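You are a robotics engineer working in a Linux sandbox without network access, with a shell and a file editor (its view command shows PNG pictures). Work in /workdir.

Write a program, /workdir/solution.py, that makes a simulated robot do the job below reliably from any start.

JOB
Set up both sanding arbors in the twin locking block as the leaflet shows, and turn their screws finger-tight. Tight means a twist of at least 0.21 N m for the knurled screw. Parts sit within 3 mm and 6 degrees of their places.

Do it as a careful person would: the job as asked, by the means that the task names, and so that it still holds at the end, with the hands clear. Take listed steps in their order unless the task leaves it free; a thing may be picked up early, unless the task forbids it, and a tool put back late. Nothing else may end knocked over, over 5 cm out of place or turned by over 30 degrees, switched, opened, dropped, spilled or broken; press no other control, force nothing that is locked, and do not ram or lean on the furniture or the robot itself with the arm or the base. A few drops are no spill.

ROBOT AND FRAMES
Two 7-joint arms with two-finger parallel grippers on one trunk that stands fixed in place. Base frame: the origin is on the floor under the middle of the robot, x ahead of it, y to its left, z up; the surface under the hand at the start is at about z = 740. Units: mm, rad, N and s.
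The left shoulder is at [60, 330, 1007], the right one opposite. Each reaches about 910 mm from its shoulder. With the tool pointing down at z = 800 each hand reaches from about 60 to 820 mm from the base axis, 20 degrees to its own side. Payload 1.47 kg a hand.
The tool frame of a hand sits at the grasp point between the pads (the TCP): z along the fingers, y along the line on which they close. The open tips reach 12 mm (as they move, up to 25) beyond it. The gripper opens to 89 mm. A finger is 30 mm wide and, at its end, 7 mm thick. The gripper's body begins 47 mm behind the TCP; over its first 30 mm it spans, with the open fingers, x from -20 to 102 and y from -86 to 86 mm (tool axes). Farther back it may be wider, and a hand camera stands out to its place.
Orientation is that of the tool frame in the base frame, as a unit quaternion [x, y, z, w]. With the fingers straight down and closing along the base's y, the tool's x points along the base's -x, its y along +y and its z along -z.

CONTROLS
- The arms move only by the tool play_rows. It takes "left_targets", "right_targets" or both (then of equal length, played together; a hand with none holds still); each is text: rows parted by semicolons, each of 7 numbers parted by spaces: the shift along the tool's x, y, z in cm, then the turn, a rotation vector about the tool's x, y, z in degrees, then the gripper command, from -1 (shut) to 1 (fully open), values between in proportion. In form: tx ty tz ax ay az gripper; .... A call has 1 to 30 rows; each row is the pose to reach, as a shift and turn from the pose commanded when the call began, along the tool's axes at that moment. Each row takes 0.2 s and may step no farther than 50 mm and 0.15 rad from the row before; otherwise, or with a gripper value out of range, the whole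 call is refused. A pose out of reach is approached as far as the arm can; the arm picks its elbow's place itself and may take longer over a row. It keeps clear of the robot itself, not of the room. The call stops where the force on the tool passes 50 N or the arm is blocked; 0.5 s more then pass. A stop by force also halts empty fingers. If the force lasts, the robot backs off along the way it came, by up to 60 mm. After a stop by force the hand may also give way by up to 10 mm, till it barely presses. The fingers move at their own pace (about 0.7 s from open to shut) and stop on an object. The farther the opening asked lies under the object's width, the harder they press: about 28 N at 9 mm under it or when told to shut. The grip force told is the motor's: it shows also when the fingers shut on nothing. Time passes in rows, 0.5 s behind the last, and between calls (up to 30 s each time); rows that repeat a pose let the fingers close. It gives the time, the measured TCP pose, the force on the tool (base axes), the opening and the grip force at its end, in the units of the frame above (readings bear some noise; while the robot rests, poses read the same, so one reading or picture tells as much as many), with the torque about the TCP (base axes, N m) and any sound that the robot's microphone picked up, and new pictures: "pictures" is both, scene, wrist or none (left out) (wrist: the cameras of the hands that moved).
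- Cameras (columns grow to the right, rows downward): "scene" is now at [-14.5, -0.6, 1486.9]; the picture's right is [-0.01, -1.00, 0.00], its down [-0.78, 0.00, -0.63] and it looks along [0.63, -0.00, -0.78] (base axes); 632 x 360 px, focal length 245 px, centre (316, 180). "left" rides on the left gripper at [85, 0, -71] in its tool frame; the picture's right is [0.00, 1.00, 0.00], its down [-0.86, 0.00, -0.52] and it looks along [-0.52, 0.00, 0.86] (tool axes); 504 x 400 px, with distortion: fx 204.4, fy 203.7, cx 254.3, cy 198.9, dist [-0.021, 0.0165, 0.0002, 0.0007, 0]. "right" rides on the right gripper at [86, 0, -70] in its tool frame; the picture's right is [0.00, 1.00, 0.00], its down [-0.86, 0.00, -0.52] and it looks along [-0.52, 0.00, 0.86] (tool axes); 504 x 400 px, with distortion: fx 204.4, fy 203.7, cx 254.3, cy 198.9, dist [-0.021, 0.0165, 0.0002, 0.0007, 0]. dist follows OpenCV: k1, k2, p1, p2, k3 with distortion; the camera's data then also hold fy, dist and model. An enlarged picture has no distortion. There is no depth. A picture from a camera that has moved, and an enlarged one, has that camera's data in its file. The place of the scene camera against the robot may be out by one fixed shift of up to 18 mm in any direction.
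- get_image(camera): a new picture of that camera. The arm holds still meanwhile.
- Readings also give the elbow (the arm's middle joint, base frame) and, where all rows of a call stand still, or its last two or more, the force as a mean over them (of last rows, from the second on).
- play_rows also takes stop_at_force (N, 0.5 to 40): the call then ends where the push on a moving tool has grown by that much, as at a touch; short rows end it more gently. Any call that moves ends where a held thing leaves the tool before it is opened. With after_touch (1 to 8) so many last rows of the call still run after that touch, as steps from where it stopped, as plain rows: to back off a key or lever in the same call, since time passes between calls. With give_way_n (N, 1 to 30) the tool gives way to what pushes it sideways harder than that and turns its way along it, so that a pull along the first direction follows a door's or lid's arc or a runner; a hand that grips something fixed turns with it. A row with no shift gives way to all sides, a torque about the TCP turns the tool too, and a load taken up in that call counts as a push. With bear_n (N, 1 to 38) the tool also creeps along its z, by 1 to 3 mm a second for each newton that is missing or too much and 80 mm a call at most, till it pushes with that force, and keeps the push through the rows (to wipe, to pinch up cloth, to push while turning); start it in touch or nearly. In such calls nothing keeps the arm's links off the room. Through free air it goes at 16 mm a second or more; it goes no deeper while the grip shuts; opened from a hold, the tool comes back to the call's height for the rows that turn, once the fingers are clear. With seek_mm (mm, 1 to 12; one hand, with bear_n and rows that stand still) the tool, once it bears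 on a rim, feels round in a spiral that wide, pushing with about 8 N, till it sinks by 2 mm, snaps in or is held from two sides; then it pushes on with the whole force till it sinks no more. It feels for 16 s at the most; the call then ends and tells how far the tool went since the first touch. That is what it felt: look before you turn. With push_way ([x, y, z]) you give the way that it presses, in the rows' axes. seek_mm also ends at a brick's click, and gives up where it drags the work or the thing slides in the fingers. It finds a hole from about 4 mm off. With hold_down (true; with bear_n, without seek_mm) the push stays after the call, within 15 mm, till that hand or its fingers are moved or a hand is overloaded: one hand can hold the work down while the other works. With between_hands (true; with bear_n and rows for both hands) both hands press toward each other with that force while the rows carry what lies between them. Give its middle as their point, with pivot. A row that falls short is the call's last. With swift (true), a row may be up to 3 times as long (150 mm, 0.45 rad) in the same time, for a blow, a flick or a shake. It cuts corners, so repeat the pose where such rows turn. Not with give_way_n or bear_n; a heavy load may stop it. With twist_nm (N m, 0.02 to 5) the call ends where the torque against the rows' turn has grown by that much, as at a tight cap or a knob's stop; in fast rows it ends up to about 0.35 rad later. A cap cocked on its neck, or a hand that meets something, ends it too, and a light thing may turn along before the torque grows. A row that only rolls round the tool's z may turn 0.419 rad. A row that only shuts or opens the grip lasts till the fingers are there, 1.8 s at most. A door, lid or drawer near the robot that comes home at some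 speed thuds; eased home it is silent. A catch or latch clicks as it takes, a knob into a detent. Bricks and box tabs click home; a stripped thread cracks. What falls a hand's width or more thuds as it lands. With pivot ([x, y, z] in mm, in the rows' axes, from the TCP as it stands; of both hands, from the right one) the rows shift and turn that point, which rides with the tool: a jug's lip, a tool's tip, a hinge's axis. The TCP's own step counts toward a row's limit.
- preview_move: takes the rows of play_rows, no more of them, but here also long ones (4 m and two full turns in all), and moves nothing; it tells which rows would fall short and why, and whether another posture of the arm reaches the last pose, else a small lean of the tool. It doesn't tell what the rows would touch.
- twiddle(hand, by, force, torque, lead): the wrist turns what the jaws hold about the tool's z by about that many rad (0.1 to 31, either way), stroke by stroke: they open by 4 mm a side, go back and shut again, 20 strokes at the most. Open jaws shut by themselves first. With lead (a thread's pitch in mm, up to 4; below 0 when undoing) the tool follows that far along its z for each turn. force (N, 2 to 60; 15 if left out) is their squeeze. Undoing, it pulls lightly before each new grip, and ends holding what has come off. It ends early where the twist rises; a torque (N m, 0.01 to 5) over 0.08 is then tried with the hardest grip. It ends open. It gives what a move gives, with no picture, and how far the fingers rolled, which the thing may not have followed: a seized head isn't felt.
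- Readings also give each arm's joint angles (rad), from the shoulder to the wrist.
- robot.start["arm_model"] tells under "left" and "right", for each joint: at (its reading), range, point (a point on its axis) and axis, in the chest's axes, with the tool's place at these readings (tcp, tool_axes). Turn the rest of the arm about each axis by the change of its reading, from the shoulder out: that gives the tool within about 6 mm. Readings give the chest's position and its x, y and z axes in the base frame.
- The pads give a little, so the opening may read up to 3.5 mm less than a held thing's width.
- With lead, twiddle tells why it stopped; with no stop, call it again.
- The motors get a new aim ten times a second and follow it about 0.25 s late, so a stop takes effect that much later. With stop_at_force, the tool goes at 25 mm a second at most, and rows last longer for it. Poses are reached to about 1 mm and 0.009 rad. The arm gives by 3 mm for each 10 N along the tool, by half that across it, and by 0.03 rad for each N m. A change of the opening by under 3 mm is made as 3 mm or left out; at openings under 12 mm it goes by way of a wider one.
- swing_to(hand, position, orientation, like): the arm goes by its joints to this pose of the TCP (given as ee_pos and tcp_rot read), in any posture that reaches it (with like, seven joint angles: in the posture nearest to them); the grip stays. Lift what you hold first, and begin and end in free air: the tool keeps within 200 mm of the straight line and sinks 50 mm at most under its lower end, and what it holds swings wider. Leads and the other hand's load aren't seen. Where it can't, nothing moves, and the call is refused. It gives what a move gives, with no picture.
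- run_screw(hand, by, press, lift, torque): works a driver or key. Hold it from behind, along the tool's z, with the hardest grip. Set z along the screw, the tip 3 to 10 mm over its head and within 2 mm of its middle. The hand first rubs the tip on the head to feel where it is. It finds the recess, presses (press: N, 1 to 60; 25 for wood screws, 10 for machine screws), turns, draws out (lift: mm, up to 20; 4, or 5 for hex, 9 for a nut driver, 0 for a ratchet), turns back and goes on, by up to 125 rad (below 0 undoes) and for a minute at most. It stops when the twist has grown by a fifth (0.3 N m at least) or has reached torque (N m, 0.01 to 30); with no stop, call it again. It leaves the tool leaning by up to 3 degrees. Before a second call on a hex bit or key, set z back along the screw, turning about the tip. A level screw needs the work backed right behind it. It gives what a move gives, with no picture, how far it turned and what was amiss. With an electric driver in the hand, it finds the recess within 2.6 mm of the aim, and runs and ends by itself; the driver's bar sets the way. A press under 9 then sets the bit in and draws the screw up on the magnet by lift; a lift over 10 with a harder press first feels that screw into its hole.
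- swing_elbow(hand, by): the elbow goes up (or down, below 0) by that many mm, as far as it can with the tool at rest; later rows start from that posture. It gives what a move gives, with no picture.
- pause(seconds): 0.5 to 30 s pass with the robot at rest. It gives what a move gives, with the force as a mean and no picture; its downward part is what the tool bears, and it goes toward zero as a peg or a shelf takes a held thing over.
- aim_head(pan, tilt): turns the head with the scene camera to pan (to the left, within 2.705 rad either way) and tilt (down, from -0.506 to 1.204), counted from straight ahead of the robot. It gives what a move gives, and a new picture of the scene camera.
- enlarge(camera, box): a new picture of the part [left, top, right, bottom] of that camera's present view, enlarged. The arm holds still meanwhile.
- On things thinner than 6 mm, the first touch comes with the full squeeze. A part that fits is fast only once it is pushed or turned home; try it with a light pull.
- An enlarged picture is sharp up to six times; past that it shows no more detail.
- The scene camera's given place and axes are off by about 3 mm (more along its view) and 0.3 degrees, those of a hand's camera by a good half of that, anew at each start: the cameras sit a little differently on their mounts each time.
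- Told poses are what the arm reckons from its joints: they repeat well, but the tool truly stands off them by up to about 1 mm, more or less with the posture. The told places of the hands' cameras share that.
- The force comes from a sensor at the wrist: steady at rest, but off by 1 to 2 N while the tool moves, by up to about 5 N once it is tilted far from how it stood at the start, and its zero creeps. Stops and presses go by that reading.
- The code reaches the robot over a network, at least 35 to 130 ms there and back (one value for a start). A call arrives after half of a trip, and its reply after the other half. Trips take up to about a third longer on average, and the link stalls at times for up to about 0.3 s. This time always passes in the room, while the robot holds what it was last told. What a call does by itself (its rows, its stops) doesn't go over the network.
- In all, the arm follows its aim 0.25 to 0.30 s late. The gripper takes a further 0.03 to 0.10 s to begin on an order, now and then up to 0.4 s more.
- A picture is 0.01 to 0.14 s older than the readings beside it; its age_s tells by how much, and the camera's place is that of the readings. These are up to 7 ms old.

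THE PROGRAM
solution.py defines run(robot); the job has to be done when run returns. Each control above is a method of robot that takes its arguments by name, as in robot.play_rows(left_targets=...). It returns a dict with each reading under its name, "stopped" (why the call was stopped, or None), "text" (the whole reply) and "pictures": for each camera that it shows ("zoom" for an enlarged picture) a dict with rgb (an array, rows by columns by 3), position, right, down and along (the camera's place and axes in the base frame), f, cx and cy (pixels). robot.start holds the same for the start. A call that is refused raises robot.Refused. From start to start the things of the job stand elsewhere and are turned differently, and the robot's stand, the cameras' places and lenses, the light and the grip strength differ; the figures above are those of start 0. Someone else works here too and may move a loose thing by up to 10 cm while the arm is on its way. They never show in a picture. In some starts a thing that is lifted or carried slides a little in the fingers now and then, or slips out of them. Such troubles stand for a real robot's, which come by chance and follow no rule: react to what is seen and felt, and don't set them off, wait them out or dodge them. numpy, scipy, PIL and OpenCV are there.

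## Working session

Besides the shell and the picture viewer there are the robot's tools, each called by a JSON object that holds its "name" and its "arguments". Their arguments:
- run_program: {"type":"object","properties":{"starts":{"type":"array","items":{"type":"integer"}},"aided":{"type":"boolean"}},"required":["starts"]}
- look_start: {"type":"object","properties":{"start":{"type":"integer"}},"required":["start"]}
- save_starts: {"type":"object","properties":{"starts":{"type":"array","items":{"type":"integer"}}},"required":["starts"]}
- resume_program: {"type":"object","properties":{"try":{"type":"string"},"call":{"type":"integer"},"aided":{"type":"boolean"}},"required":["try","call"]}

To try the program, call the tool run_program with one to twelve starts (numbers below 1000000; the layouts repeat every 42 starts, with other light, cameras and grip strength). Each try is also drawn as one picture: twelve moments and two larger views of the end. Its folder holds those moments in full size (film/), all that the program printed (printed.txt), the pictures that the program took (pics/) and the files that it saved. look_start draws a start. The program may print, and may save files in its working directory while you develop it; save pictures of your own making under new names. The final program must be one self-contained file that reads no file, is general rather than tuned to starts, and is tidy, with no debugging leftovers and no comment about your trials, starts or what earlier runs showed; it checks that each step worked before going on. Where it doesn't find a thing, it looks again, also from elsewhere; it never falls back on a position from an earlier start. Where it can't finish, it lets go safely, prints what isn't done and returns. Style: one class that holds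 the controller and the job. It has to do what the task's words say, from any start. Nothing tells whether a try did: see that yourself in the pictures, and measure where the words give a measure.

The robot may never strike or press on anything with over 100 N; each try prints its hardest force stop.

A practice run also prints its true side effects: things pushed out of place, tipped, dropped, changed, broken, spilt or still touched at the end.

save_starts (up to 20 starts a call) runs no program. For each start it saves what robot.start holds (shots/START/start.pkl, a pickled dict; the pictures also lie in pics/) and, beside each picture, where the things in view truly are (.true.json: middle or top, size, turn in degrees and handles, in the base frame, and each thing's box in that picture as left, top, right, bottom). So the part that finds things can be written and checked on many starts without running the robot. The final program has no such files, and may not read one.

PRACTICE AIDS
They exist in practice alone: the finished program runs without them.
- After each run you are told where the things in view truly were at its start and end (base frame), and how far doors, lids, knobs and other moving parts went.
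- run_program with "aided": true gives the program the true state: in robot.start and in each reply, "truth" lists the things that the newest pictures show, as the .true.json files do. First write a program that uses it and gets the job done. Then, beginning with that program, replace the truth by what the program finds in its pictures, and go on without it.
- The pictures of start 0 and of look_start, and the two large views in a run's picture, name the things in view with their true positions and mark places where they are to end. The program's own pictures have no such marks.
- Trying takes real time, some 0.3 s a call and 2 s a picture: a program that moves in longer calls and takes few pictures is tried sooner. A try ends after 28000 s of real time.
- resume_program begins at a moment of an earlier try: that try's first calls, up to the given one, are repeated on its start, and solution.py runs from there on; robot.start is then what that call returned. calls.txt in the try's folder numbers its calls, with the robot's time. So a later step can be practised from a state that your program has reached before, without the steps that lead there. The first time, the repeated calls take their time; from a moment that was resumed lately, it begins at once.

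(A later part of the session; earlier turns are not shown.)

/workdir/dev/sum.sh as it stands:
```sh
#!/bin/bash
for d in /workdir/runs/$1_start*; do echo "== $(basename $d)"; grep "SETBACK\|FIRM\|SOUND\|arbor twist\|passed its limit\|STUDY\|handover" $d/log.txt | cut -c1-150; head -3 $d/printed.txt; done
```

{"name": "run_program", "arguments": {"starts": [54,55,56,57,58,59,61,93,97,102,103,86]}}

```text
start 54: the program ran to its end; ended at 1240 s after 608 calls; force stops 0; side effects: none; picture: runs/028_start54/film.png
truly, at the start (base frame, mm): long arbor middle [501.0, 264.0, 835.0], turned -77.0 degrees; black distance ring middle [497.0, -42.0, 747.0], turned 106.0 degrees; guide bearing middle [476.0, 165.0, 746.0], turned 111.0 degrees; silver distance ring middle [437.0, -102.0, 744.0], turned 78.0 degrees; red sanding drum middle [416.0, -296.0, 750.0], turned 97.0 degrees; cup washer middle [512.0, 91.0, 745.0], turned 70.0 degrees; long arbor middle [589.0, 284.0, 835.0], turned -52.0 degrees; silver distance ring middle [416.0, 63.0, 744.0], turned 78.0 degrees; blue sanding drum middle [428.0, -172.0, 750.0], turned 80.0 degrees; silver distance ring middle [439.0, -28.0, 744.0], turned 89.0 degrees; green polishing drum middle [559.0, -229.0, 749.0], turned 116.0 degrees; cup washer middle [514.0, 20.0, 745.0], turned 87.0 degrees; knurled screw middle [671.0, -286.0, 764.0], turned 127.0 degrees; knurled screw middle [707.0, -334.0, 764.0], turned 127.0 degrees; arbor stand middle [545.0, 274.0, 780.0], turned -77.0 degrees
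truly, at the end (base frame, mm): long arbor middle [598.0, -83.0, 843.0], turned -92.0 degrees; black distance ring middle [598.0, 48.0, 877.0], turned 121.0 degrees; guide bearing middle [598.0, 48.0, 891.0], turned 49.0 degrees; silver distance ring middle [598.0, -83.0, 874.0], turned 135.0 degrees; red sanding drum middle [598.0, 48.0, 916.0], turned 103.0 degrees; cup washer middle [598.0, 48.0, 930.0], turned 55.0 degrees; long arbor middle [598.0, 48.0, 843.0], turned -91.0 degrees; silver distance ring middle [598.0, 48.0, 901.0], turned 76.0 degrees; blue sanding drum middle [598.0, -83.0, 889.0], turned 67.0 degrees; silver distance ring middle [598.0, -83.0, 903.0], turned 57.0 degrees; green polishing drum middle [598.0, -83.0, 916.0], turned 107.0 degrees; cup washer middle [598.0, -83.0, 930.0], turned 55.0 degrees; knurled screw middle [598.0, -83.0, 934.0], turned 54.0 degrees; knurled screw middle [598.0, 48.0, 934.0], turned 44.0 degrees; brown mailer left inner wall middle [348.0, -524.0, 741.0], turned to 0.0 degrees (shut 90.0, open 0.0); left sprung finger middle [537.0, 620.0, 849.0], turned to -0.0 degrees (shut 0.0, open 16.0)
truly, parts that move: left sprung finger turns from 0 (shut) to 16 (open) degrees: -0 at the start, -0 to -0 on the way, -0 at the end; brown mailer left inner wall turns from 90 (shut) to 0 (open) degrees: 0 at the start, 0 to 0 on the way, 0 at the end; brown mailer left wall top turns from 90 (shut) to 0 (open) degrees: 0 at the start, 0 to 0 on the way, 0 at the end; brown mailer left lid wing turns from 90 (shut) to 0 (open) degrees: 0 at the start, 0 to 0 on the way, 0 at the end

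start 55: the program ran to its end; ended at 1256 s after 605 calls; force stops 0; side effects: none; picture: runs/028_start55/film.png
truly, at the start (base frame, mm): long arbor middle [513.0, 280.0, 835.0], turned -69.0 degrees; black distance ring middle [514.0, -40.0, 747.0], turned 101.0 degrees; guide bearing middle [442.0, 106.0, 746.0], turned 66.0 degrees; silver distance ring middle [507.0, -112.0, 744.0], turned 71.0 degrees; red sanding drum middle [449.0, -289.0, 750.0], turned 75.0 degrees; cup washer middle [608.0, 152.0, 745.0], turned 101.0 degrees; long arbor middle [597.0, 313.0, 835.0], turned -44.0 degrees; silver distance ring middle [425.0, 33.0, 744.0], turned 99.0 degrees; blue sanding drum middle [422.0, -181.0, 750.0], turned 84.0 degrees; silver distance ring middle [442.0, -87.0, 744.0], turned 85.0 degrees; green polishing drum middle [612.0, -211.0, 749.0], turned 95.0 degrees; cup washer middle [490.0, 39.0, 745.0], turned 84.0 degrees; knurled screw middle [610.0, -283.0, 764.0], turned 92.0 degrees; knurled screw middle [613.0, -343.0, 764.0], turned 92.0 degrees; arbor stand middle [555.0, 297.0, 780.0], turned -69.0 degrees; scrap tray middle [518.0, 473.0, 755.0], turned -90.0 degrees
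truly, at the end (base frame, mm): long arbor middle [598.0, -82.0, 843.0], turned -92.0 degrees; black distance ring middle [599.0, 49.0, 877.0], turned 133.0 degrees; guide bearing middle [598.0, 49.0, 891.0], turned 72.0 degrees; silver distance ring middle [598.0, -82.0, 903.0], turned 44.0 degrees; red sanding drum middle [598.0, 50.0, 916.0], turned 80.0 degrees; cup washer middle [598.0, -82.0, 930.0], turned 101.0 degrees; long arbor middle [598.0, 50.0, 843.0], turned -92.0 degrees; silver distance ring middle [598.0, 49.0, 901.0], turned 97.0 degrees; blue sanding drum middle [598.0, -82.0, 889.0], turned 71.0 degrees; silver distance ring middle [598.0, -82.0, 874.0], turned 67.0 degrees; green polishing drum middle [598.0, -82.0, 916.0], turned 26.0 degrees; cup washer middle [598.0, 50.0, 930.0], turned 69.0 degrees; knurled screw middle [598.0, -82.0, 934.0], turned -36.0 degrees; knurled screw middle [598.0, 50.0, 934.0], turned 22.0 degrees; brown mailer left inner wall middle [348.0, -524.0, 741.0], turned to 0.0 degrees (shut 90.0, open 0.0); left sprung finger middle [537.0, 620.0, 849.0], turned to -0.0 degrees (shut 0.0, open 16.0)
truly, parts that move: left sprung finger turns from 0 (shut) to 16 (open) degrees: -0 at the start, -0 to -0 on the way, -0 at the end; brown mailer left inner wall turns from 90 (shut) to 0 (open) degrees: 0 at the start, 0 to 0 on the way, 0 at the end; brown mailer left wall top turns from 90 (shut) to 0 (open) degrees: 0 at the start, 0 to 0 on the way, 0 at the end; brown mailer left lid wing turns from 90 (shut) to 0 (open) degrees: 0 at the start, 0 to 0 on the way, 0 at the end

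start 56: the program ran to its end; ended at 1484 s after 699 calls; force stops 0; side effects: none; picture: runs/028_start56/film.png
truly, at the start (base frame, mm): long arbor middle [506.0, 253.0, 835.0], turned -88.0 degrees; black distance ring middle [506.0, -63.0, 747.0], turned 115.0 degrees; guide bearing middle [452.0, 159.0, 746.0], turned 94.0 degrees; silver distance ring middle [471.0, -147.0, 744.0], turned 79.0 degrees; red sanding drum middle [428.0, -325.0, 750.0], turned 120.0 degrees; cup washer middle [580.0, 172.0, 745.0], turned 70.0 degrees; long arbor middle [595.0, 256.0, 835.0], turned -63.0 degrees; silver distance ring middle [439.0, 57.0, 744.0], turned 89.0 degrees; blue sanding drum middle [439.0, -233.0, 750.0], turned 67.0 degrees; silver distance ring middle [439.0, -11.0, 744.0], turned 120.0 degrees; green polishing drum middle [550.0, -212.0, 749.0], turned 99.0 degrees; cup washer middle [515.0, 18.0, 745.0], turned 101.0 degrees; knurled screw middle [683.0, -272.0, 764.0], turned 66.0 degrees; knurled screw middle [659.0, -327.0, 764.0], turned 66.0 degrees; arbor stand middle [551.0, 255.0, 780.0], turned -88.0 degrees; screw stand middle [671.0, -299.0, 753.0], turned -114.0 degrees
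truly, at the end (base frame, mm): long arbor middle [598.0, 50.0, 843.0], turned -92.0 degrees; black distance ring middle [598.0, 50.0, 877.0], turned 135.0 degrees; guide bearing middle [598.0, 50.0, 891.0], turned 91.0 degrees; silver distance ring middle [599.0, -83.0, 874.0], turned 70.0 degrees; red sanding drum middle [598.0, 50.0, 916.0], turned 132.0 degrees; cup washer middle [599.0, -83.0, 930.0], turned 31.0 degrees; long arbor middle [598.0, -83.0, 843.0], turned -92.0 degrees; silver distance ring middle [598.0, 50.0, 901.0], turned 84.0 degrees; blue sanding drum middle [599.0, -83.0, 889.0], turned 63.0 degrees; silver distance ring middle [599.0, -83.0, 903.0], turned 89.0 degrees; green polishing drum middle [599.0, -83.0, 916.0], turned 82.0 degrees; cup washer middle [598.0, 50.0, 930.0], turned 71.0 degrees; knurled screw middle [598.0, -83.0, 934.0], turned -138.0 degrees; knurled screw middle [598.0, 50.0, 934.0], turned -23.0 degrees; brown mailer left inner wall middle [348.0, -524.0, 741.0], turned to 0.0 degrees (shut 90.0, open 0.0); left sprung finger middle [537.0, 620.0, 849.0], turned to -0.0 degrees (shut 0.0, open 16.0)
truly, parts that move: left sprung finger turns from 0 (shut) to 16 (open) degrees: -0 at the start, -0 to -0 on the way, -0 at the end; brown mailer left inner wall turns from 90 (shut) to 0 (open) degrees: 0 at the start, 0 to 0 on the way, 0 at the end; brown mailer left wall top turns from 90 (shut) to 0 (open) degrees: 0 at the start, 0 to 0 on the way, 0 at the end; brown mailer left lid wing turns from 90 (shut) to 0 (open) degrees: 0 at the start, 0 to 0 on the way, 0 at the end

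start 57: the program ran to its end; ended at 1182 s after 576 calls; force stops 0; side effects: none; picture: runs/028_start57/film.png
truly, at the start (base frame, mm): long arbor middle [540.0, 241.0, 835.0], turned -95.0 degrees; black distance ring middle [517.0, -38.0, 747.0], turned 91.0 degrees; guide bearing middle [409.0, 142.0, 746.0], turned 91.0 degrees; silver distance ring middle [504.0, -111.0, 744.0], turned 86.0 degrees; red sanding drum middle [432.0, -305.0, 750.0], turned 81.0 degrees; cup washer middle [545.0, 145.0, 745.0], turned 93.0 degrees; long arbor middle [630.0, 233.0, 835.0], turned -70.0 degrees; silver distance ring middle [482.0, 99.0, 744.0], turned 122.0 degrees; blue sanding drum middle [425.0, -185.0, 750.0], turned 72.0 degrees; silver distance ring middle [417.0, -19.0, 744.0], turned 109.0 degrees; green polishing drum middle [532.0, -301.0, 749.0], turned 58.0 degrees; cup washer middle [507.0, 32.0, 745.0], turned 104.0 degrees; knurled screw middle [631.0, -249.0, 764.0], turned 121.0 degrees; knurled screw middle [662.0, -300.0, 764.0], turned 121.0 degrees; arbor stand middle [585.0, 237.0, 780.0], turned -95.0 degrees; screw stand middle [647.0, -275.0, 753.0], turned -59.0 degrees
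truly, at the end (base frame, mm): long arbor middle [598.0, 49.0, 843.0], turned -92.0 degrees; black distance ring middle [598.0, 49.0, 877.0], turned 117.0 degrees; guide bearing middle [598.0, 49.0, 891.0], turned 90.0 degrees; silver distance ring middle [598.0, -82.0, 903.0], turned 65.0 degrees; red sanding drum middle [598.0, 49.0, 916.0], turned 101.0 degrees; cup washer middle [598.0, 49.0, 930.0], turned -5.0 degrees; long arbor middle [598.0, -82.0, 843.0], turned -92.0 degrees; silver distance ring middle [598.0, 49.0, 901.0], turned 119.0 degrees; blue sanding drum middle [598.0, -82.0, 889.0], turned 53.0 degrees; silver distance ring middle [598.0, -82.0, 874.0], turned 86.0 degrees; green polishing drum middle [598.0, -82.0, 916.0], turned 69.0 degrees; cup washer middle [598.0, -82.0, 930.0], turned 88.0 degrees; knurled screw middle [598.0, 49.0, 934.0], turned 38.0 degrees; knurled screw middle [598.0, -82.0, 934.0], turned 42.0 degrees; brown mailer left inner wall middle [348.0, -524.0, 741.0], turned to 0.0 degrees (shut 90.0, open 0.0); brown mailer left wall top middle [348.0, -557.0, 741.0], turned to 0.0 degrees (shut 90.0, open 0.0)
truly, parts that move: left sprung finger turns from 0 (shut) to 16 (open) degrees: -0 at the start, -0 to -0 on the way, -0 at the end; brown mailer left inner wall turns from 90 (shut) to 0 (open) degrees: 0 at the start, 0 to 0 on the way, 0 at the end; brown mailer left wall top turns from 90 (shut) to 0 (open) degrees: 0 at the start, 0 to 0 on the way, 0 at the end

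start 58: the program ran to its end; ended at 1230 s after 611 calls; force stops 0; side effects: none; picture: runs/028_start58/film.png
truly, at the start (base frame, mm): long arbor middle [486.0, 271.0, 835.0], turned -107.0 degrees; black distance ring middle [503.0, -70.0, 747.0], turned 94.0 degrees; guide bearing middle [424.0, 131.0, 746.0], turned 67.0 degrees; silver distance ring middle [455.0, -131.0, 744.0], turned 91.0 degrees; red sanding drum middle [429.0, -315.0, 750.0], turned 73.0 degrees; cup washer middle [569.0, 155.0, 745.0], turned 84.0 degrees; long arbor middle [572.0, 245.0, 835.0], turned -82.0 degrees; silver distance ring middle [495.0, 123.0, 744.0], turned 97.0 degrees; blue sanding drum middle [433.0, -223.0, 750.0], turned 120.0 degrees; silver distance ring middle [413.0, 13.0, 744.0], turned 68.0 degrees; green polishing drum middle [517.0, -239.0, 749.0], turned 95.0 degrees; cup washer middle [505.0, -5.0, 745.0], turned 91.0 degrees; knurled screw middle [621.0, -283.0, 764.0], turned 125.0 degrees; knurled screw middle [656.0, -332.0, 764.0], turned 125.0 degrees; arbor stand middle [529.0, 258.0, 780.0], turned -107.0 degrees; scrap tray middle [518.0, 473.0, 755.0], turned -90.0 degrees
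truly, at the end (base frame, mm): long arbor middle [598.0, 49.0, 843.0], turned -91.0 degrees; black distance ring middle [598.0, 49.0, 877.0], turned 115.0 degrees; guide bearing middle [598.0, 49.0, 891.0], turned 75.0 degrees; silver distance ring middle [598.0, -82.0, 874.0], turned 80.0 degrees; red sanding drum middle [598.0, 49.0, 916.0], turned 86.0 degrees; cup washer middle [598.0, -82.0, 930.0], turned -2.0 degrees; long arbor middle [598.0, -82.0, 843.0], turned -92.0 degrees; silver distance ring middle [598.0, 49.0, 901.0], turned 84.0 degrees; blue sanding drum middle [598.0, -82.0, 889.0], turned 116.0 degrees; silver distance ring middle [598.0, -82.0, 903.0], turned 34.0 degrees; green polishing drum middle [598.0, -82.0, 916.0], turned 89.0 degrees; cup washer middle [598.0, 49.0, 930.0], turned 65.0 degrees; knurled screw middle [598.0, -82.0, 934.0], turned 14.0 degrees; knurled screw middle [598.0, 49.0, 934.0], turned 37.0 degrees; brown mailer left inner wall middle [348.0, -524.0, 741.0], turned to 0.0 degrees (shut 90.0, open 0.0); left sprung finger middle [537.0, 620.0, 849.0], turned to -0.0 degrees (shut 0.0, open 16.0)
truly, parts that move: left sprung finger turns from 0 (shut) to 16 (open) degrees: -0 at the start, -0 to -0 on the way, -0 at the end; brown mailer left inner wall turns from 90 (shut) to 0 (open) degrees: 0 at the start, 0 to 0 on the way, 0 at the end; brown mailer left wall top turns from 90 (shut) to 0 (open) degrees: 0 at the start, 0 to 0 on the way, 0 at the end; brown mailer left lid wing turns from 90 (shut) to 0 (open) degrees: 0 at the start, 0 to 0 on the way, 0 at the end

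start 59: the program ran to its end; ended at 1156 s after 570 calls; force stops 0; side effects: none; picture: runs/028_start59/film.png
truly, at the start (base frame, mm): long arbor middle [542.0, 257.0, 835.0], turned -89.0 degrees; black distance ring middle [503.0, -52.0, 747.0], turned 80.0 degrees; guide bearing middle [441.0, 191.0, 746.0], turned 74.0 degrees; silver distance ring middle [504.0, -190.0, 744.0], turned 86.0 degrees; red sanding drum middle [422.0, -285.0, 750.0], turned 95.0 degrees; cup washer middle [516.0, 112.0, 745.0], turned 59.0 degrees; long arbor middle [632.0, 258.0, 835.0], turned -64.0 degrees; silver distance ring middle [418.0, 38.0, 744.0], turned 91.0 degrees; blue sanding drum middle [435.0, -124.0, 750.0], turned 106.0 degrees; silver distance ring middle [514.0, -118.0, 744.0], turned 101.0 degrees; green polishing drum middle [534.0, -297.0, 749.0], turned 101.0 degrees; cup washer middle [504.0, 5.0, 745.0], turned 85.0 degrees; knurled screw middle [635.0, -265.0, 764.0], turned 126.0 degrees; knurled screw middle [671.0, -313.0, 764.0], turned 126.0 degrees; arbor stand middle [587.0, 257.0, 780.0], turned -89.0 degrees
truly, at the end (base frame, mm): long arbor middle [598.0, 48.0, 843.0], turned -92.0 degrees; black distance ring middle [598.0, 48.0, 877.0], turned 100.0 degrees; guide bearing middle [598.0, 49.0, 891.0], turned 71.0 degrees; silver distance ring middle [598.0, -83.0, 874.0], turned 84.0 degrees; red sanding drum middle [598.0, 49.0, 916.0], turned 101.0 degrees; cup washer middle [598.0, 48.0, 930.0], turned 35.0 degrees; long arbor middle [598.0, -84.0, 843.0], turned -92.0 degrees; silver distance ring middle [598.0, 48.0, 901.0], turned 91.0 degrees; blue sanding drum middle [598.0, -83.0, 889.0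], turned 88.0 degrees; silver distance ring middle [598.0, -83.0, 903.0], turned 84.0 degrees; green polishing drum middle [598.0, -83.0, 916.0], turned 102.0 degrees; cup washer middle [598.0, -84.0, 930.0], turned 48.0 degrees; knurled screw middle [598.0, 48.0, 934.0], turned 24.0 degrees; knurled screw middle [598.0, -84.0, 934.0], turned 17.0 degrees; brown mailer left inner wall middle [348.0, -524.0, 741.0], turned to 0.0 degrees (shut 90.0, open 0.0); left sprung finger middle [537.0, 620.0, 849.0], turned to -0.0 degrees (shut 0.0, open 16.0)
truly, parts that move: left sprung finger turns from 0 (shut) to 16 (open) degrees: -0 at the start, -0 to -0 on the way, -0 at the end; brown mailer left inner wall turns from 90 (shut) to 0 (open) degrees: 0 at the start, 0 to 0 on the way, 0 at the end; brown mailer left wall top turns from 90 (shut) to 0 (open) degrees: 0 at the start, 0 to 0 on the way, 0 at the end

start 61: the program ran to its end; ended at 1166 s after 577 calls; force stops 0; side effects: none; picture: runs/028_start61/film.png
truly, at the start (base frame, mm): long arbor middle [502.0, 301.0, 835.0], turned -99.0 degrees; black distance ring middle [505.0, -41.0, 747.0], turned 120.0 degrees; guide bearing middle [436.0, 148.0, 746.0], turned 79.0 degrees; silver distance ring middle [506.0, -149.0, 744.0], turned 94.0 degrees; red sanding drum middle [416.0, -292.0, 750.0], turned 92.0 degrees; cup washer middle [506.0, 80.0, 745.0], turned 96.0 degrees; long arbor middle [590.0, 286.0, 835.0], turned -74.0 degrees; silver distance ring middle [444.0, 27.0, 744.0], turned 77.0 degrees; blue sanding drum middle [432.0, -126.0, 750.0], turned 114.0 degrees; silver distance ring middle [431.0, -44.0, 744.0], turned 85.0 degrees; green polishing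 drum middle [527.0, -267.0, 749.0], turned 69.0 degrees; cup washer middle [514.0, 19.0, 745.0], turned 88.0 degrees; knurled screw middle [665.0, -273.0, 764.0], turned 113.0 degrees; knurled screw middle [689.0, -329.0, 764.0], turned 113.0 degrees; arbor stand middle [546.0, 294.0, 780.0], turned -99.0 degrees; screw stand middle [677.0, -301.0, 753.0], turned -67.0 degrees
truly, at the end (base frame, mm): long arbor middle [598.0, 50.0, 843.0], turned -92.0 degrees; black distance ring middle [598.0, 50.0, 877.0], turned 144.0 degrees; guide bearing middle [598.0, 49.0, 891.0], turned 70.0 degrees; silver distance ring middle [599.0, -83.0, 874.0], turned 88.0 degrees; red sanding drum middle [598.0, 49.0, 916.0], turned 102.0 degrees; cup washer middle [598.0, 49.0, 930.0], turned 85.0 degrees; long arbor middle [598.0, -83.0, 843.0], turned -92.0 degrees; silver distance ring middle [598.0, 49.0, 901.0], turned 79.0 degrees; blue sanding drum middle [599.0, -83.0, 889.0], turned 98.0 degrees; silver distance ring middle [599.0, -83.0, 903.0], turned 57.0 degrees; green polishing drum middle [599.0, -83.0, 916.0], turned 67.0 degrees; cup washer middle [599.0, -83.0, 930.0], turned 62.0 degrees; knurled screw middle [598.0, -83.0, 934.0], turned 69.0 degrees; knurled screw middle [598.0, 50.0, 934.0], turned 18.0 degrees; brown mailer left inner wall middle [348.0, -524.0, 741.0], turned to 0.0 degrees (shut 90.0, open 0.0); left sprung finger middle [537.0, 620.0, 849.0], turned to -0.0 degrees (shut 0.0, open 16.0)
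truly, parts that move: left sprung finger turns from 0 (shut) to 16 (open) degrees: -0 at the start, -0 to -0 on the way, -0 at the end; brown mailer left inner wall turns from 90 (shut) to 0 (open) degrees: 0 at the start, 0 to 0 on the way, 0 at the end; brown mailer left wall top turns from 90 (shut) to 0 (open) degrees: 0 at the start, 0 to 0 on the way, 0 at the end; brown mailer left lid wing turns from 90 (shut) to 0 (open) degrees: 0 at the start, 0 to 0 on the way, 0 at the end

start 93: the program ran to its end; ended at 1340 s after 677 calls; force stops 0; side effects: none; picture: runs/028_start93/film.png
truly, at the start (base frame, mm): long arbor middle [501.0, 274.0, 835.0], turned -104.0 degrees; black distance ring middle [489.0, -82.0, 747.0], turned 102.0 degrees; guide bearing middle [447.0, 148.0, 746.0], turned 105.0 degrees; silver distance ring middle [571.0, -198.0, 744.0], turned 95.0 degrees; red sanding drum middle [420.0, -300.0, 750.0], turned 82.0 degrees; cup washer middle [518.0, 110.0, 745.0], turned 87.0 degrees; long arbor middle [588.0, 252.0, 835.0], turned -79.0 degrees; silver distance ring middle [450.0, 48.0, 744.0], turned 95.0 degrees; blue sanding drum middle [443.0, -210.0, 750.0], turned 77.0 degrees; silver distance ring middle [404.0, -63.0, 744.0], turned 93.0 degrees; green polishing drum middle [540.0, -318.0, 749.0], turned 106.0 degrees; cup washer middle [485.0, -17.0, 745.0], turned 76.0 degrees; knurled screw middle [702.0, -276.0, 764.0], turned 84.0 degrees; knurled screw middle [696.0, -336.0, 764.0], turned 84.0 degrees; arbor stand middle [544.0, 263.0, 780.0], turned -104.0 degrees; scrap tray middle [518.0, 473.0, 755.0], turned -90.0 degrees
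truly, at the end (base frame, mm): long arbor middle [598.0, 49.0, 843.0], turned -92.0 degrees; black distance ring middle [598.0, 49.0, 877.0], turned 99.0 degrees; guide bearing middle [598.0, 48.0, 891.0], turned 117.0 degrees; silver distance ring middle [598.0, -83.0, 903.0], turned 128.0 degrees; red sanding drum middle [598.0, 49.0, 916.0], turned 94.0 degrees; cup washer middle [598.0, -83.0, 930.0], turned 58.0 degrees; long arbor middle [598.0, -83.0, 843.0], turned -92.0 degrees; silver distance ring middle [598.0, 49.0, 901.0], turned 90.0 degrees; blue sanding drum middle [598.0, -83.0, 889.0], turned 73.0 degrees; silver distance ring middle [598.0, -83.0, 874.0], turned 72.0 degrees; green polishing drum middle [598.0, -83.0, 916.0], turned 110.0 degrees; cup washer middle [598.0, 49.0, 930.0], turned 52.0 degrees; knurled screw middle [598.0, -83.0, 934.0], turned -133.0 degrees; knurled screw middle [598.0, 49.0, 934.0], turned 26.0 degrees; brown mailer left inner wall middle [348.0, -524.0, 741.0], turned to 0.0 degrees (shut 90.0, open 0.0); left sprung finger middle [537.0, 620.0, 849.0], turned to -0.0 degrees (shut 0.0, open 16.0)
truly, parts that move: left sprung finger turns from 0 (shut) to 16 (open) degrees: -0 at the start, -0 to -0 on the way, -0 at the end; brown mailer left inner wall turns from 90 (shut) to 0 (open) degrees: 0 at the start, 0 to 0 on the way, 0 at the end; brown mailer left wall top turns from 90 (shut) to 0 (open) degrees: 0 at the start, 0 to 0 on the way, 0 at the end; brown mailer left lid wing turns from 90 (shut) to 0 (open) degrees: 0 at the start, 0 to 0 on the way, 0 at the end

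start 97: the program ran to its end; ended at 1193 s after 588 calls; force stops 0; side effects: none; picture: runs/028_start97/film.png
truly, at the start (base frame, mm): long arbor middle [513.0, 280.0, 835.0], turned -69.0 degrees; black distance ring middle [514.0, -40.0, 747.0], turned 101.0 degrees; guide bearing middle [442.0, 106.0, 746.0], turned 66.0 degrees; silver distance ring middle [507.0, -112.0, 744.0], turned 71.0 degrees; red sanding drum middle [449.0, -289.0, 750.0], turned 75.0 degrees; cup washer middle [608.0, 152.0, 745.0], turned 101.0 degrees; long arbor middle [597.0, 313.0, 835.0], turned -44.0 degrees; silver distance ring middle [425.0, 33.0, 744.0], turned 99.0 degrees; blue sanding drum middle [422.0, -181.0, 750.0], turned 84.0 degrees; silver distance ring middle [442.0, -87.0, 744.0], turned 85.0 degrees; green polishing drum middle [612.0, -211.0, 749.0], turned 95.0 degrees; cup washer middle [490.0, 39.0, 745.0], turned 84.0 degrees; knurled screw middle [610.0, -283.0, 764.0], turned 92.0 degrees; knurled screw middle [613.0, -343.0, 764.0], turned 92.0 degrees; screw stand middle [612.0, -313.0, 753.0], turned -88.0 degrees; arbor stand middle [555.0, 297.0, 780.0], turned -69.0 degrees
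truly, at the end (base frame, mm): long arbor middle [598.0, -82.0, 843.0], turned -92.0 degrees; black distance ring middle [598.0, 49.0, 877.0], turned 134.0 degrees; guide bearing middle [597.0, 49.0, 891.0], turned 71.0 degrees; silver distance ring middle [598.0, -82.0, 903.0], turned 46.0 degrees; red sanding drum middle [598.0, 49.0, 916.0], turned 81.0 degrees; cup washer middle [597.0, -82.0, 930.0], turned 102.0 degrees; long arbor middle [598.0, 49.0, 843.0], turned -92.0 degrees; silver distance ring middle [598.0, 49.0, 901.0], turned 98.0 degrees; blue sanding drum middle [598.0, -83.0, 889.0], turned 57.0 degrees; silver distance ring middle [598.0, -83.0, 874.0], turned 69.0 degrees; green polishing drum middle [597.0, -82.0, 916.0], turned 28.0 degrees; cup washer middle [598.0, 49.0, 930.0], turned 67.0 degrees; knurled screw middle [598.0, -82.0, 934.0], turned -35.0 degrees; knurled screw middle [598.0, 49.0, 934.0], turned 30.0 degrees; brown mailer left inner wall middle [348.0, -524.0, 741.0], turned to 0.0 degrees (shut 90.0, open 0.0); left sprung finger middle [537.0, 620.0, 849.0], turned to -0.0 degrees (shut 0.0, open 16.0)
truly, parts that move: left sprung finger turns from 0 (shut) to 16 (open) degrees: -0 at the start, -0 to -0 on the way, -0 at the end; brown mailer left inner wall turns from 90 (shut) to 0 (open) degrees: 0 at the start, 0 to 0 on the way, 0 at the end; brown mailer left wall top turns from 90 (shut) to 0 (open) degrees: 0 at the start, 0 to 0 on the way, 0 at the end; brown mailer left lid wing turns from 90 (shut) to 0 (open) degrees: 0 at the start, 0 to 0 on the way, 0 at the end

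start 102: the program ran to its end; ended at 1207 s after 601 calls; force stops 0; side effects: none; picture: runs/028_start102/film.png
truly, at the start (base frame, mm): long arbor middle [498.0, 213.0, 835.0], turned -81.0 degrees; black distance ring middle [569.0, -138.0, 747.0], turned 88.0 degrees; guide bearing middle [495.0, 86.0, 746.0], turned 112.0 degrees; silver distance ring middle [499.0, -167.0, 744.0], turned 103.0 degrees; red sanding drum middle [524.0, -389.0, 750.0], turned 90.0 degrees; cup washer middle [605.0, 106.0, 745.0], turned 89.0 degrees; long arbor middle [587.0, 228.0, 835.0], turned -56.0 degrees; silver distance ring middle [467.0, -10.0, 744.0], turned 117.0 degrees; blue sanding drum middle [482.0, -245.0, 750.0], turned 103.0 degrees; silver distance ring middle [558.0, 5.0, 744.0], turned 76.0 degrees; green polishing drum middle [588.0, -263.0, 749.0], turned 99.0 degrees; cup washer middle [553.0, -67.0, 745.0], turned 124.0 degrees; knurled screw middle [711.0, -278.0, 764.0], turned 94.0 degrees; knurled screw middle [715.0, -338.0, 764.0], turned 94.0 degrees; arbor stand middle [542.0, 221.0, 780.0], turned -81.0 degrees
truly, at the end (base frame, mm): long arbor middle [648.0, -1.0, 843.0], turned -92.0 degrees; black distance ring middle [647.0, -1.0, 877.0], turned 89.0 degrees; guide bearing middle [648.0, -1.0, 891.0], turned 56.0 degrees; silver distance ring middle [648.0, -132.0, 874.0], turned 109.0 degrees; red sanding drum middle [648.0, -1.0, 916.0], turned 157.0 degrees; cup washer middle [648.0, -132.0, 930.0], turned 160.0 degrees; long arbor middle [648.0, -132.0, 843.0], turned -92.0 degrees; silver distance ring middle [648.0, -1.0, 901.0], turned 118.0 degrees; blue sanding drum middle [648.0,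 -132.0, 889.0], turned 98.0 degrees; silver distance ring middle [648.0, -132.0, 903.0], turned 61.0 degrees; green polishing drum middle [648.0, -132.0, 916.0], turned 83.0 degrees; cup washer middle [648.0, -1.0, 930.0], turned 112.0 degrees; knurled screw middle [648.0, -132.0, 934.0], turned -30.0 degrees; knurled screw middle [648.0, -1.0, 934.0], turned 43.0 degrees; left sprung finger middle [587.0, 570.0, 849.0], turned to -0.0 degrees (shut 0.0, open 16.0); brown mailer left inner wall middle [398.0, -574.0, 741.0], turned to 0.0 degrees (shut 90.0, open 0.0)
truly, parts that move: left sprung finger turns from 0 (shut) to 16 (open) degrees: -0 at the start, -0 to -0 on the way, -0 at the end; right sprung finger turns from 0 (shut) to 16 (open) degrees: -0 at the start, -0 to -0 on the way, -0 at the end; brown mailer left inner wall turns from 90 (shut) to 0 (open) degrees: 0 at the start, 0 to 0 on the way, 0 at the end

start 103: the program ran to its end; ended at 1189 s after 587 calls; force stops 0; side effects: none; picture: runs/028_start103/film.png
truly, at the start (base frame, mm): long arbor middle [502.0, 301.0, 835.0], turned -99.0 degrees; black distance ring middle [505.0, -41.0, 747.0], turned 120.0 degrees; guide bearing middle [436.0, 148.0, 746.0], turned 79.0 degrees; silver distance ring middle [506.0, -149.0, 744.0], turned 94.0 degrees; red sanding drum middle [416.0, -292.0, 750.0], turned 92.0 degrees; cup washer middle [506.0, 80.0, 745.0], turned 96.0 degrees; long arbor middle [590.0, 286.0, 835.0], turned -74.0 degrees; silver distance ring middle [444.0, 27.0, 744.0], turned 77.0 degrees; blue sanding drum middle [432.0, -126.0, 750.0], turned 114.0 degrees; silver distance ring middle [431.0, -44.0, 744.0], turned 85.0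 degrees; green polishing drum middle [527.0, -267.0, 749.0], turned 69.0 degrees; cup washer middle [514.0, 19.0, 745.0], turned 88.0 degrees; knurled screw middle [665.0, -273.0, 764.0], turned 113.0 degrees; knurled screw middle [689.0, -329.0, 764.0], turned 113.0 degrees; arbor stand middle [546.0, 294.0, 780.0], turned -99.0 degrees; screw stand middle [677.0, -301.0, 753.0], turned -67.0 degrees
truly, at the end (base frame, mm): long arbor middle [598.0, 49.0, 843.0], turned -92.0 degrees; black distance ring middle [598.0, 49.0, 877.0], turned 144.0 degrees; guide bearing middle [598.0, 49.0, 891.0], turned 71.0 degrees; silver distance ring middle [599.0, -83.0, 874.0], turned 84.0 degrees; red sanding drum middle [598.0, 48.0, 916.0], turned 103.0 degrees; cup washer middle [598.0, 49.0, 930.0], turned 87.0 degrees; long arbor middle [598.0, -83.0, 843.0], turned -92.0 degrees; silver distance ring middle [598.0, 49.0, 901.0], turned 79.0 degrees; blue sanding drum middle [598.0, -83.0, 889.0], turned 95.0 degrees; silver distance ring middle [598.0, -83.0, 903.0], turned 53.0 degrees; green polishing drum middle [598.0, -83.0, 916.0], turned 63.0 degrees; cup washer middle [599.0, -83.0, 930.0], turned 45.0 degrees; knurled screw middle [598.0, -83.0, 934.0], turned 66.0 degrees; knurled screw middle [598.0, 49.0, 934.0], turned 20.0 degrees; brown mailer left inner wall middle [348.0, -524.0, 741.0], turned to 0.0 degrees (shut 90.0, open 0.0); left sprung finger middle [537.0, 620.0, 849.0], turned to -0.0 degrees (shut 0.0, open 16.0)
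truly, parts that move: left sprung finger turns from 0 (shut) to 16 (open) degrees: -0 at the start, -0 to -0 on the way, -0 at the end; brown mailer left inner wall turns from 90 (shut) to 0 (open) degrees: 0 at the start, 0 to 0 on the way, 0 at the end; brown mailer left wall top turns from 90 (shut) to 0 (open) degrees: 0 at the start, 0 to 0 on the way, 0 at the end; brown mailer left lid wing turns from 90 (shut) to 0 (open) degrees: 0 at the start, 0 to 0 on the way, 0 at the end

start 86: the program ran to its end; ended at 1218 s after 599 calls; force stops 0; side effects: none; picture: runs/028_start86/film.png
truly, at the start (base frame, mm): long arbor middle [436.0, 242.0, 835.0], turned -84.0 degrees; black distance ring middle [510.0, -71.0, 747.0], turned 78.0 degrees; guide bearing middle [436.0, 104.0, 746.0], turned 105.0 degrees; silver distance ring middle [494.0, -143.0, 744.0], turned 96.0 degrees; red sanding drum middle [446.0, -325.0, 750.0], turned 118.0 degrees; cup washer middle [520.0, 127.0, 745.0], turned 126.0 degrees; long arbor middle [525.0, 252.0, 835.0], turned -59.0 degrees; silver distance ring middle [418.0, 22.0, 744.0], turned 118.0 degrees; blue sanding drum middle [428.0, -222.0, 750.0], turned 81.0 degrees; silver distance ring middle [419.0, -118.0, 744.0], turned 107.0 degrees; green polishing drum middle [545.0, -281.0, 749.0], turned 84.0 degrees; cup washer middle [485.0, 34.0, 745.0], turned 89.0 degrees; knurled screw middle [625.0, -253.0, 764.0], turned 88.0 degrees; knurled screw middle [623.0, -313.0, 764.0], turned 88.0 degrees; arbor stand middle [480.0, 247.0, 780.0], turned -84.0 degrees
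truly, at the end (base frame, mm): long arbor middle [598.0, 49.0, 843.0], turned -92.0 degrees; black distance ring middle [598.0, 48.0, 877.0], turned 76.0 degrees; guide bearing middle [598.0, 48.0, 891.0], turned 113.0 degrees; silver distance ring middle [598.0, -82.0, 874.0], turned 94.0 degrees; red sanding drum middle [597.0, 49.0, 916.0], turned 107.0 degrees; cup washer middle [598.0, -83.0, 930.0], turned 76.0 degrees; long arbor middle [598.0, -82.0, 843.0], turned -92.0 degrees; silver distance ring middle [598.0, 48.0, 901.0], turned 107.0 degrees; blue sanding drum middle [598.0, -83.0, 889.0], turned 78.0 degrees; silver distance ring middle [598.0, -82.0, 903.0], turned 87.0 degrees; green polishing drum middle [598.0, -83.0, 916.0], turned 85.0 degrees; cup washer middle [598.0, 49.0, 930.0], turned 75.0 degrees; knurled screw middle [598.0, 49.0, 934.0], turned -24.0 degrees; knurled screw middle [598.0, -82.0, 934.0], turned -19.0 degrees; arbor stand middle [480.0, 247.0, 780.0], turned -84.0 degrees; brown mailer left inner wall middle [348.0, -524.0, 741.0], turned to 0.0 degrees (shut 90.0, open 0.0)
truly, parts that move: left sprung finger turns from 0 (shut) to 16 (open) degrees: -0 at the start, -0 to -0 on the way, -0 at the end; brown mailer left inner wall turns from 90 (shut) to 0 (open) degrees: 0 at the start, 0 to 0 on the way, 0 at the end; brown mailer left lid wing turns from 90 (shut) to 0 (open) degrees: 0 at the start, 0 to 0 on the way, 0 at the end
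```

```bash
cd /workdir && dev/sum.sh 028
```

```text
== 028_start102
[418] SOUND heard: thud
[428] SETBACK Astray('the red drum is not on the spindle')
[921] FIRM [0.27, 0.31, 0.35, 0.36, 0.28, 0.14, 0.33, 0.22, 0.2, 0.34]
[950] FIRM [0.21, 0.29, 0.28, 0.18, 0.37, 0.29, 0.11, 0.3, 0.27, 0.23]
[1171] FIRM [0.21, 0.25, 0.25, 0.27, 0.31, 0.31, 0.39, 0.29, 0.19, 0.35]
[1200] FIRM [0.27, 0.2, 0.35, 0.27, 0.19, 0.39, 0.25, 0.23, 0.39, 0.19]
== 028_start103
[593] SETBACK Missing('the fingers did not close on it')
[895] FIRM [0.18, 0.26, 0.29, 0.32, 0.32, 0.34, 0.33, 0.17, 0.34, 0.26]
[925] FIRM [0.09, 0.34, 0.25, 0.23, 0.3, 0.21, 0.3, 0.26, 0.16, 0.32]
[1159] FIRM [0.25, 0.23, 0.24, 0.24, 0.38, 0.28, 0.36, 0.31, 0.25, 0.25]
[1182] FIRM [0.32, 0.25, 0.28, 0.41, 0.24, 0.57]
== 028_start54
[125] SETBACK Setback('the arbor hangs too low in the fingers to pass over the block')
[942] FIRM [0.35, 0.3, 0.31, 0.25, 0.22, 0.33, 0.34, 0.18, 0.22, 0.4]
[971] FIRM [0.23, 0.3, 0.3, 0.22, 0.35, 0.27, 0.21, 0.45, 0.28, 0.17]
[1204] FIRM [0.15, 0.2, 0.21, 0.2, 0.29, 0.28, 0.28, 0.36, 0.36, 0.15]
[1233] FIRM [0.17, 0.26, 0.23, 0.22, 0.38, 0.21, 0.55, 0.3, 0.28, 0.41]
== 028_start55
[600] SETBACK Missing('the fingers did not close on it')
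[957] FIRM [0.27, 0.27, 0.32, 0.34, 0.34, 0.35, 0.26, 0.16, 0.31, 0.22]
[989] FIRM [0.3, 0.33, 0.25, 0.2, 0.33, 0.21, 0.39, 0.32, 0.2, 0.51]
[1219] FIRM [0.19, 0.16, 0.17, 0.19, 0.37, 0.33, 0.26, 0.31, 0.35, 0.16]
[1249] FIRM [0.17, 0.31, 0.26, 0.3, 0.38, 0.21, 0.55, 0.27, 0.29, 0.36]
== 028_start56
[236] SETBACK Missing('the hand met something on the way down')
[701] SETBACK Setback('the washer does not go onto the spindle')
[709] SOUND heard: thud
[789] handover miss [-0.61  0.31  0.38]
[1088] FIRM [0.23, 0.15, 0.24, 0.25, 0.27, 0.33, 0.36, 0.32, 0.23, 0.29]
[1118] FIRM [0.28, 0.15, 0.36, 0.24, 0.16, 0.3, 0.23, 0.2, 0.28, 0.22]
[1164] SOUND heard: thud
[1176] SETBACK Astray('the screw is not in the arbor')
[1214] STUDY 3 {'kind': 'lying screw', 'top': array([ 627.11, -194.17,  757.54]), 'score': 0.6349588837212853, 'head': array([ 630.35, -189.7 ,  755.2
[1459] FIRM [0.09, 0.21, 0.22, 0.32, 0.27, 0.15, 0.33, 0.58, 0.34, 0.28]
[1478] FIRM [0.41, 0.23, 0.54]
== 028_start57
[185] SETBACK Missing('the fingers did not close on it')
[928] FIRM [0.2, 0.29, 0.28, 0.41, 0.34, 0.43]
[1157] FIRM [0.16, 0.2, 0.23, 0.22, 0.3, 0.21, 0.17, 0.57, 0.38, 0.28]
[1176] FIRM [0.43, 0.23, 0.53]
== 028_start58
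[408] SETBACK Astray('the silver ring is not on the spindle')
[937] FIRM [0.23, 0.24, 0.26, 0.24, 0.32, 0.33, 0.35, 0.35, 0.21, 0.32]
[966] FIRM [0.29, 0.2, 0.35, 0.29, 0.19, 0.35, 0.25, 0.24, 0.3, 0.29]
[1194] FIRM [0.2, 0.24, 0.21, 0.24, 0.26, 0.24, 0.23, 0.24, 0.28, 0.43]
[1223] FIRM [0.22, 0.18, 0.34, 0.31, 0.34, 0.32, 0.23, 0.47, 0.27, 0.32]
== 028_start59
[863] FIRM [0.29, 0.28, 0.29, 0.38, 0.39, 0.41, 0.29, 0.22, 0.33, 0.2]
[892] FIRM [0.28, 0.34, 0.23, 0.37, 0.28, 0.13, 0.37, 0.26, 0.21, 0.33]
[1120] FIRM [0.19, 0.28, 0.25, 0.27, 0.25, 0.12, 0.32, 0.3, 0.36, 0.28]
[1149] FIRM [0.22, 0.3, 0.29, 0.21, 0.35, 0.36, 0.19, 0.45, 0.27, 0.5]
== 028_start61
[879] FIRM [0.24, 0.25, 0.25, 0.28, 0.39, 0.39, 0.28, 0.18, 0.34, 0.26]
[908] FIRM [0.18, 0.48, 0.28, 0.15, 0.34, 0.29, 0.23, 0.29, 0.22, 0.29]
[1137] FIRM [0.2, 0.2, 0.22, 0.26, 0.29, 0.3, 0.31, 0.31, 0.21, 0.26]
[1160] FIRM [0.4, 0.26, 0.41, 0.35, 0.12, 0.47]
== 028_start86
[431] SETBACK Missing('the fingers did not close on it')
[926] FIRM [0.26, 0.25, 0.22, 0.3, 0.28, 0.3, 0.36, 0.32, 0.23, 0.29]
[956] FIRM [0.31, 0.2, 0.37, 0.32, 0.13, 0.4, 0.28, 0.21, 0.33, 0.27]
[1184] FIRM [0.22, 0.2, 0.27, 0.23, 0.27, 0.31, 0.38, 0.29, 0.21, 0.29]
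[1211] FIRM [0.34, 0.2, 0.49, 0.34, 0.19, 0.4, 0.25, 0.5]
== 028_start93
[261] SETBACK Astray('the bearing is not on the spindle')
[435] SOUND heard: thud
[449] SETBACK Astray('the silver ring is not on the spindle')
[774] SETBACK Astray('the screw is not in the arbor')
[1039] FIRM [0.21, 0.2, 0.3, 0.34, 0.34, 0.41, 0.26, 0.25, 0.34, 0.21]
[1067] FIRM [0.29, 0.28, 0.2, 0.39, 0.28, 0.15, 0.33, 0.28, 0.28, 0.32]
[1311] FIRM [0.17, 0.18, 0.22, 0.25, 0.29, 0.33, 0.36, 0.26, 0.11, 0.3]
[1333] FIRM [0.27, 0.19, 0.41, 0.2, 0.45]
== 028_start97
[902] FIRM [0.31, 0.27, 0.29, 0.42, 0.36, 0.24, 0.23, 0.39, 0.28, 0.13]
[931] FIRM [0.35, 0.26, 0.26, 0.33, 0.27, 0.34, 0.31, 0.24, 0.42, 0.35]
[1157] FIRM [0.18, 0.21, 0.23, 0.25, 0.25, 0.28, 0.34, 0.36, 0.3, 0.2]
[1186] FIRM [0.35, 0.3, 0.21, 0.39, 0.26, 0.16, 0.38, 0.29, 0.34, 0.39]
```

```bash
cd /workdir; awk -F'[][]' '$2>=655 && $2<=712' runs/028_start56/log.txt | sed 's/ j \[[^]]*\]//' | cut -c1-230
```

```text
[655]   . l [581.0, 173.7, 769.9] yaw 271 F [-1.7, -0.7, 2.4] Tz -0.03 w 32.8 28.5   
[655] grasp 34 32.8 28.5
[659]   . l [580.8, 173.6, 995.0] yaw 271 F [-0.3, -0.8, -0.9] Tz -0.02 w 32.8 27.7   
[663]   . l [600.4, -81.7, 994.7] yaw 143 F [0.0, -0.5, -0.9] Tz 0.0 w 32.8 27.9   
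[664]   . l [599.2, -81.4, 980.5] yaw 143 F [-0.2, -0.7, -0.7] Tz 0.01 w 32.8 27.8   
[665]   . l [599.2, -81.6, 980.6] yaw 143 F [-0.2, -0.7, -0.8] Tz 0.01 w 32.8 27.9   
[665]   . pic 73 left
[665] locate [599.2  -80.34 960.7 ] -> (array([598.93, -81.04, 962.37]), array([ 0., -0.,  1.]), 0.90625) [0.83, 0.82, 0.77]
[665] held washer expected [-4.92 -0.   19.3 ] seen [-4.38  0.72 17.7 ] tilt -0.15 0.91
[665] moved in hand [ 0.55  0.72 -1.59] -0.15
[666]   . l [599.3, -80.7, 963.9] yaw 143 F [-0.3, -0.6, -1.2] Tz 0.0 w 32.8 27.5   
[668]   . l [599.3, -81.6, 956.0] yaw 142 F [-2.4, -1.0, 4.2] Tz 0.0 w 32.8 27.8 {'stop_at_force': 7}  
[668] left 2.27
[685]   . l [599.7, -81.2, 957.0] yaw 143 F [-3.1, -2.5, 6.9] Tz -0.01 w 31.6 28.2 {'bear_n': 7, 'push_way': [-0.2157, 0.0019, 0.9765], 'seek_mm': 3}  
[685]   . newkey the left tool went since the first touch [0.3, 0.6, 0.9]
[685] left after seek 3.27
[701]   . l [599.5, -81.7, 957.0] yaw 143 F [-0.4, 0.5, 5.5] Tz 0.03 w 32.8 28.4 {'bear_n': 7, 'push_way': [-0.2177, 0.0001, 0.976], 'seek_mm': 3}  
[701] left after seek 3.27
[701] SETBACK Setback('the washer does not go onto the spindle')
[704]   . l [598.4, -83.0, 1004.8] yaw 143 F [-0.5, -0.7, -1.2] Tz 0.01 w 32.8 27.6   
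[705]   . l [599.4, -81.2, 1009.8] yaw 143 F [-0.8, -0.3, -1.4] Tz 0.01 w 32.8 27.6   
[709]   . l [581.0, 173.6, 1009.7] yaw 271 F [-0.4, -1.2, -0.6] Tz -0.03 w 0.0 22.6  stopped in row 20 (left hand): the held thing left the tool; the commanded pose is now the measured one thud
[709]   . newkey heard thud
[709]   . newkey stopped in row 20 (left hand) the held thing left the tool; the commanded pose is now the measured one
[709] SOUND heard: thud
```

```bash
cd /workdir && awk -F'[][]' '$2>=1145 && $2<=1177' runs/028_start56/log.txt | sed 's/ j \[[^]]*\]//' | cut -c1-200; echo; awk -F'[][]' '$2>=240 && $2<=262' runs/028_start93/log.txt | sed 's/ j \[[^]]*\]//' | cut -c1-200
```

```text
[1145]   . r [682.3, -271.1, 893.7] yaw -282 F [0.3, 0.0, -0.4] Tz 0.0 w 42.0 0.1   
[1148]   . r [682.2, -271.8, 841.9] yaw -282 F [0.4, 0.3, -0.4] Tz 0.0 w 42.0 0.1 {'stop_at_force': 7}  
[1148]   . pic 95 right
[1148] locate [ 682.6 -272.   783. ] -> (array([ 683.91, -271.79,  783.  ]), array([-0., -0.,  1.]), 0.4804089925148421) [0.68]
[1149]   . r [683.4, -271.8, 839.5] yaw -282 F [0.3, 0.2, -0.6] Tz -0.01 w 42.0 0.1   
[1152]   . r [683.6, -271.8, 793.5] yaw -282 F [0.1, 0.0, -0.5] Tz 0.0 w 42.0 0.0 {'stop_at_force': 7}  
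[1154]   . r [683.6, -272.1, 794.5] yaw -282 F [-0.2, 0.2, 1.9] Tz 0.0 w 27.2 27.8   
[1154] grasp 28 27.2 27.8
[1155]   . r [683.6, -272.1, 794.5] yaw -282 F [-0.2, 0.1, 2.1] Tz -0.01 w 27.2 28.1   
[1155]   . pic 96 right
[1155] locate [ 684.71 -272.43  783.11] -> (array([ 684.35, -273.3 ,  783.95]), array([0.  , 0.01, 1.  ]), 0.44468960714422995) [0.55, 0.54, 0.47]
[1155] held screw expected [-0.38 -0.   11.5 ] seen [ 0.55  0.17 10.66] tilt 0.46 0.44
[1159]   . r [683.4, -271.5, 994.3] yaw -282 F [0.1, 0.3, -1.3] Tz -0.01 w 27.2 28.2   
[1164]   . r [637.1, -166.3, 993.3] yaw -124 F [0.1, 0.1, -0.5] Tz -0.02 w 0.0 22.4  stopped in row 23 (right hand): the held thing left the tool; the commanded pose is now the measured one thud
[1164]   . newkey stopped in row 23 (right hand) the held thing left the tool; the commanded pose is now the measured one
[1164] SOUND heard: thud
[1165]   . r [637.0, -166.1, 993.3] yaw -124 F [0.2, 0.2, -0.6] Tz -0.01 w 41.6 0.0   
[1166]   . r [636.7, -166.1, 1005.4] yaw -124 F [0.3, 0.0, -0.9] Tz -0.01 w 41.6 0.1   
[1170]   . r [599.3, -81.8, 1003.9] yaw -35 F [0.5, -0.2, -0.4] Tz -0.01 w 44.4 0.0   
[1170]   . r [598.3, -81.7, 1003.9] yaw -35 F [0.1, -0.1, -0.5] Tz 0.0 w 44.4 0.0   
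[1171]   . r [598.3, -81.7, 1003.8] yaw -35 F [0.0, 0.0, -0.5] Tz 0.0 w 44.4 0.0   
[1171]   . pic 97 right
[1174]   . r [599.0, -81.8, 1003.7] yaw -85 F [0.2, 0.2, -0.8] Tz 0.0 w 44.4 0.0   
[1175]   . r [599.0, -81.7, 1003.4] yaw -85 F [0.1, 0.2, -0.7] Tz -0.01 w 44.4 0.0   
[1176]   . r [599.0, -81.7, 1003.5] yaw -85 F [0.1, 0.2, -0.8] Tz -0.01 w 44.4 0.1   
[1176]   . pic 98 right
[1176] SETBACK Astray('the screw is not in the arbor')
[1177]   . r [598.8, -81.8, 1009.7] yaw -85 F [0.0, 0.2, -0.6] Tz 0.0 w 44.4 0.2   

[241]   . l [446.4, 147.8, 764.1] yaw -8 F [-0.4, -0.1, -0.2] Tz 0.0 w 63.5 0.1 {'stop_at_force': 7}  
[243]   . l [446.4, 147.7, 764.3] yaw -8 F [0.0, -0.1, -0.1] Tz -0.02 w 49.7 27.5   
[243] grasp 50 49.7 27.5
[244]   . l [446.4, 147.7, 764.3] yaw -8 F [-0.2, 0.0, -0.2] Tz -0.02 w 49.7 27.7   
[244]   . pic 33 left
[244] locate [447.23 147.25 752.02] -> (array([445.63, 147.77, 753.11]), array([-0.,  0.,  1.]), 0.9682057135634952) [0.94, 0.92, 0.75]
[244] held bearing expected [-0.43 -0.   12.3 ] seen [ 1.23  0.29 11.21] tilt -0.23 0.97
[245]   . l [446.4, 147.4, 870.0] yaw -8 F [-0.8, 0.1, -0.6] Tz 0.0 w 6.5 3.4  stopped in row 7 (left hand): the held thing left the tool; the commanded pose is now the measured one 
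[245]   . newkey stopped in row 7 (left hand) the held thing left the tool; the commanded pose is now the measured one
[247]   . l [446.6, 147.2, 869.9] yaw -8 F [-0.4, 0.2, -0.9] Tz 0.0 w 61.9 0.0   
[249]   . l [446.3, 147.6, 981.3] yaw -8 F [-0.4, 0.3, -0.8] Tz 0.0 w 61.9 0.2   
[251]   . l [446.6, 147.3, 1010.1] yaw -8 F [-0.2, 0.0, -0.6] Tz 0.01 w 26.8 0.1   
[253]   . l [597.5, 48.1, 1009.5] yaw -8 F [-0.3, 0.2, -0.5] Tz 0.0 w 26.8 0.2   
[254]   . l [597.7, 48.7, 981.3] yaw -8 F [-0.6, 0.2, -0.6] Tz -0.01 w 26.8 0.0   
[255]   . l [597.5, 48.9, 980.7] yaw -8 F [-0.5, 0.4, -0.4] Tz 0.0 w 26.8 0.1   
[259]   . l [597.6, 48.7, 916.0] yaw -8 F [-0.6, 0.0, -0.5] Tz 0.0 w 26.8 0.1 {'stop_at_force': 5}  
[259] touch bearing -5.51 [-0.6, 0.0, -0.5]
[261]   . l [597.4, 48.5, 981.0] yaw -8 F [-0.4, -0.1, -0.6] Tz -0.01 w 26.8 0.1   
[261] SETBACK Astray('the bearing is not on the spindle')
[262]   . l [597.4, 47.8, 1009.9] yaw -8 F [-0.6, 0.3, -0.6] Tz 0.01 w 26.8 0.1   
```

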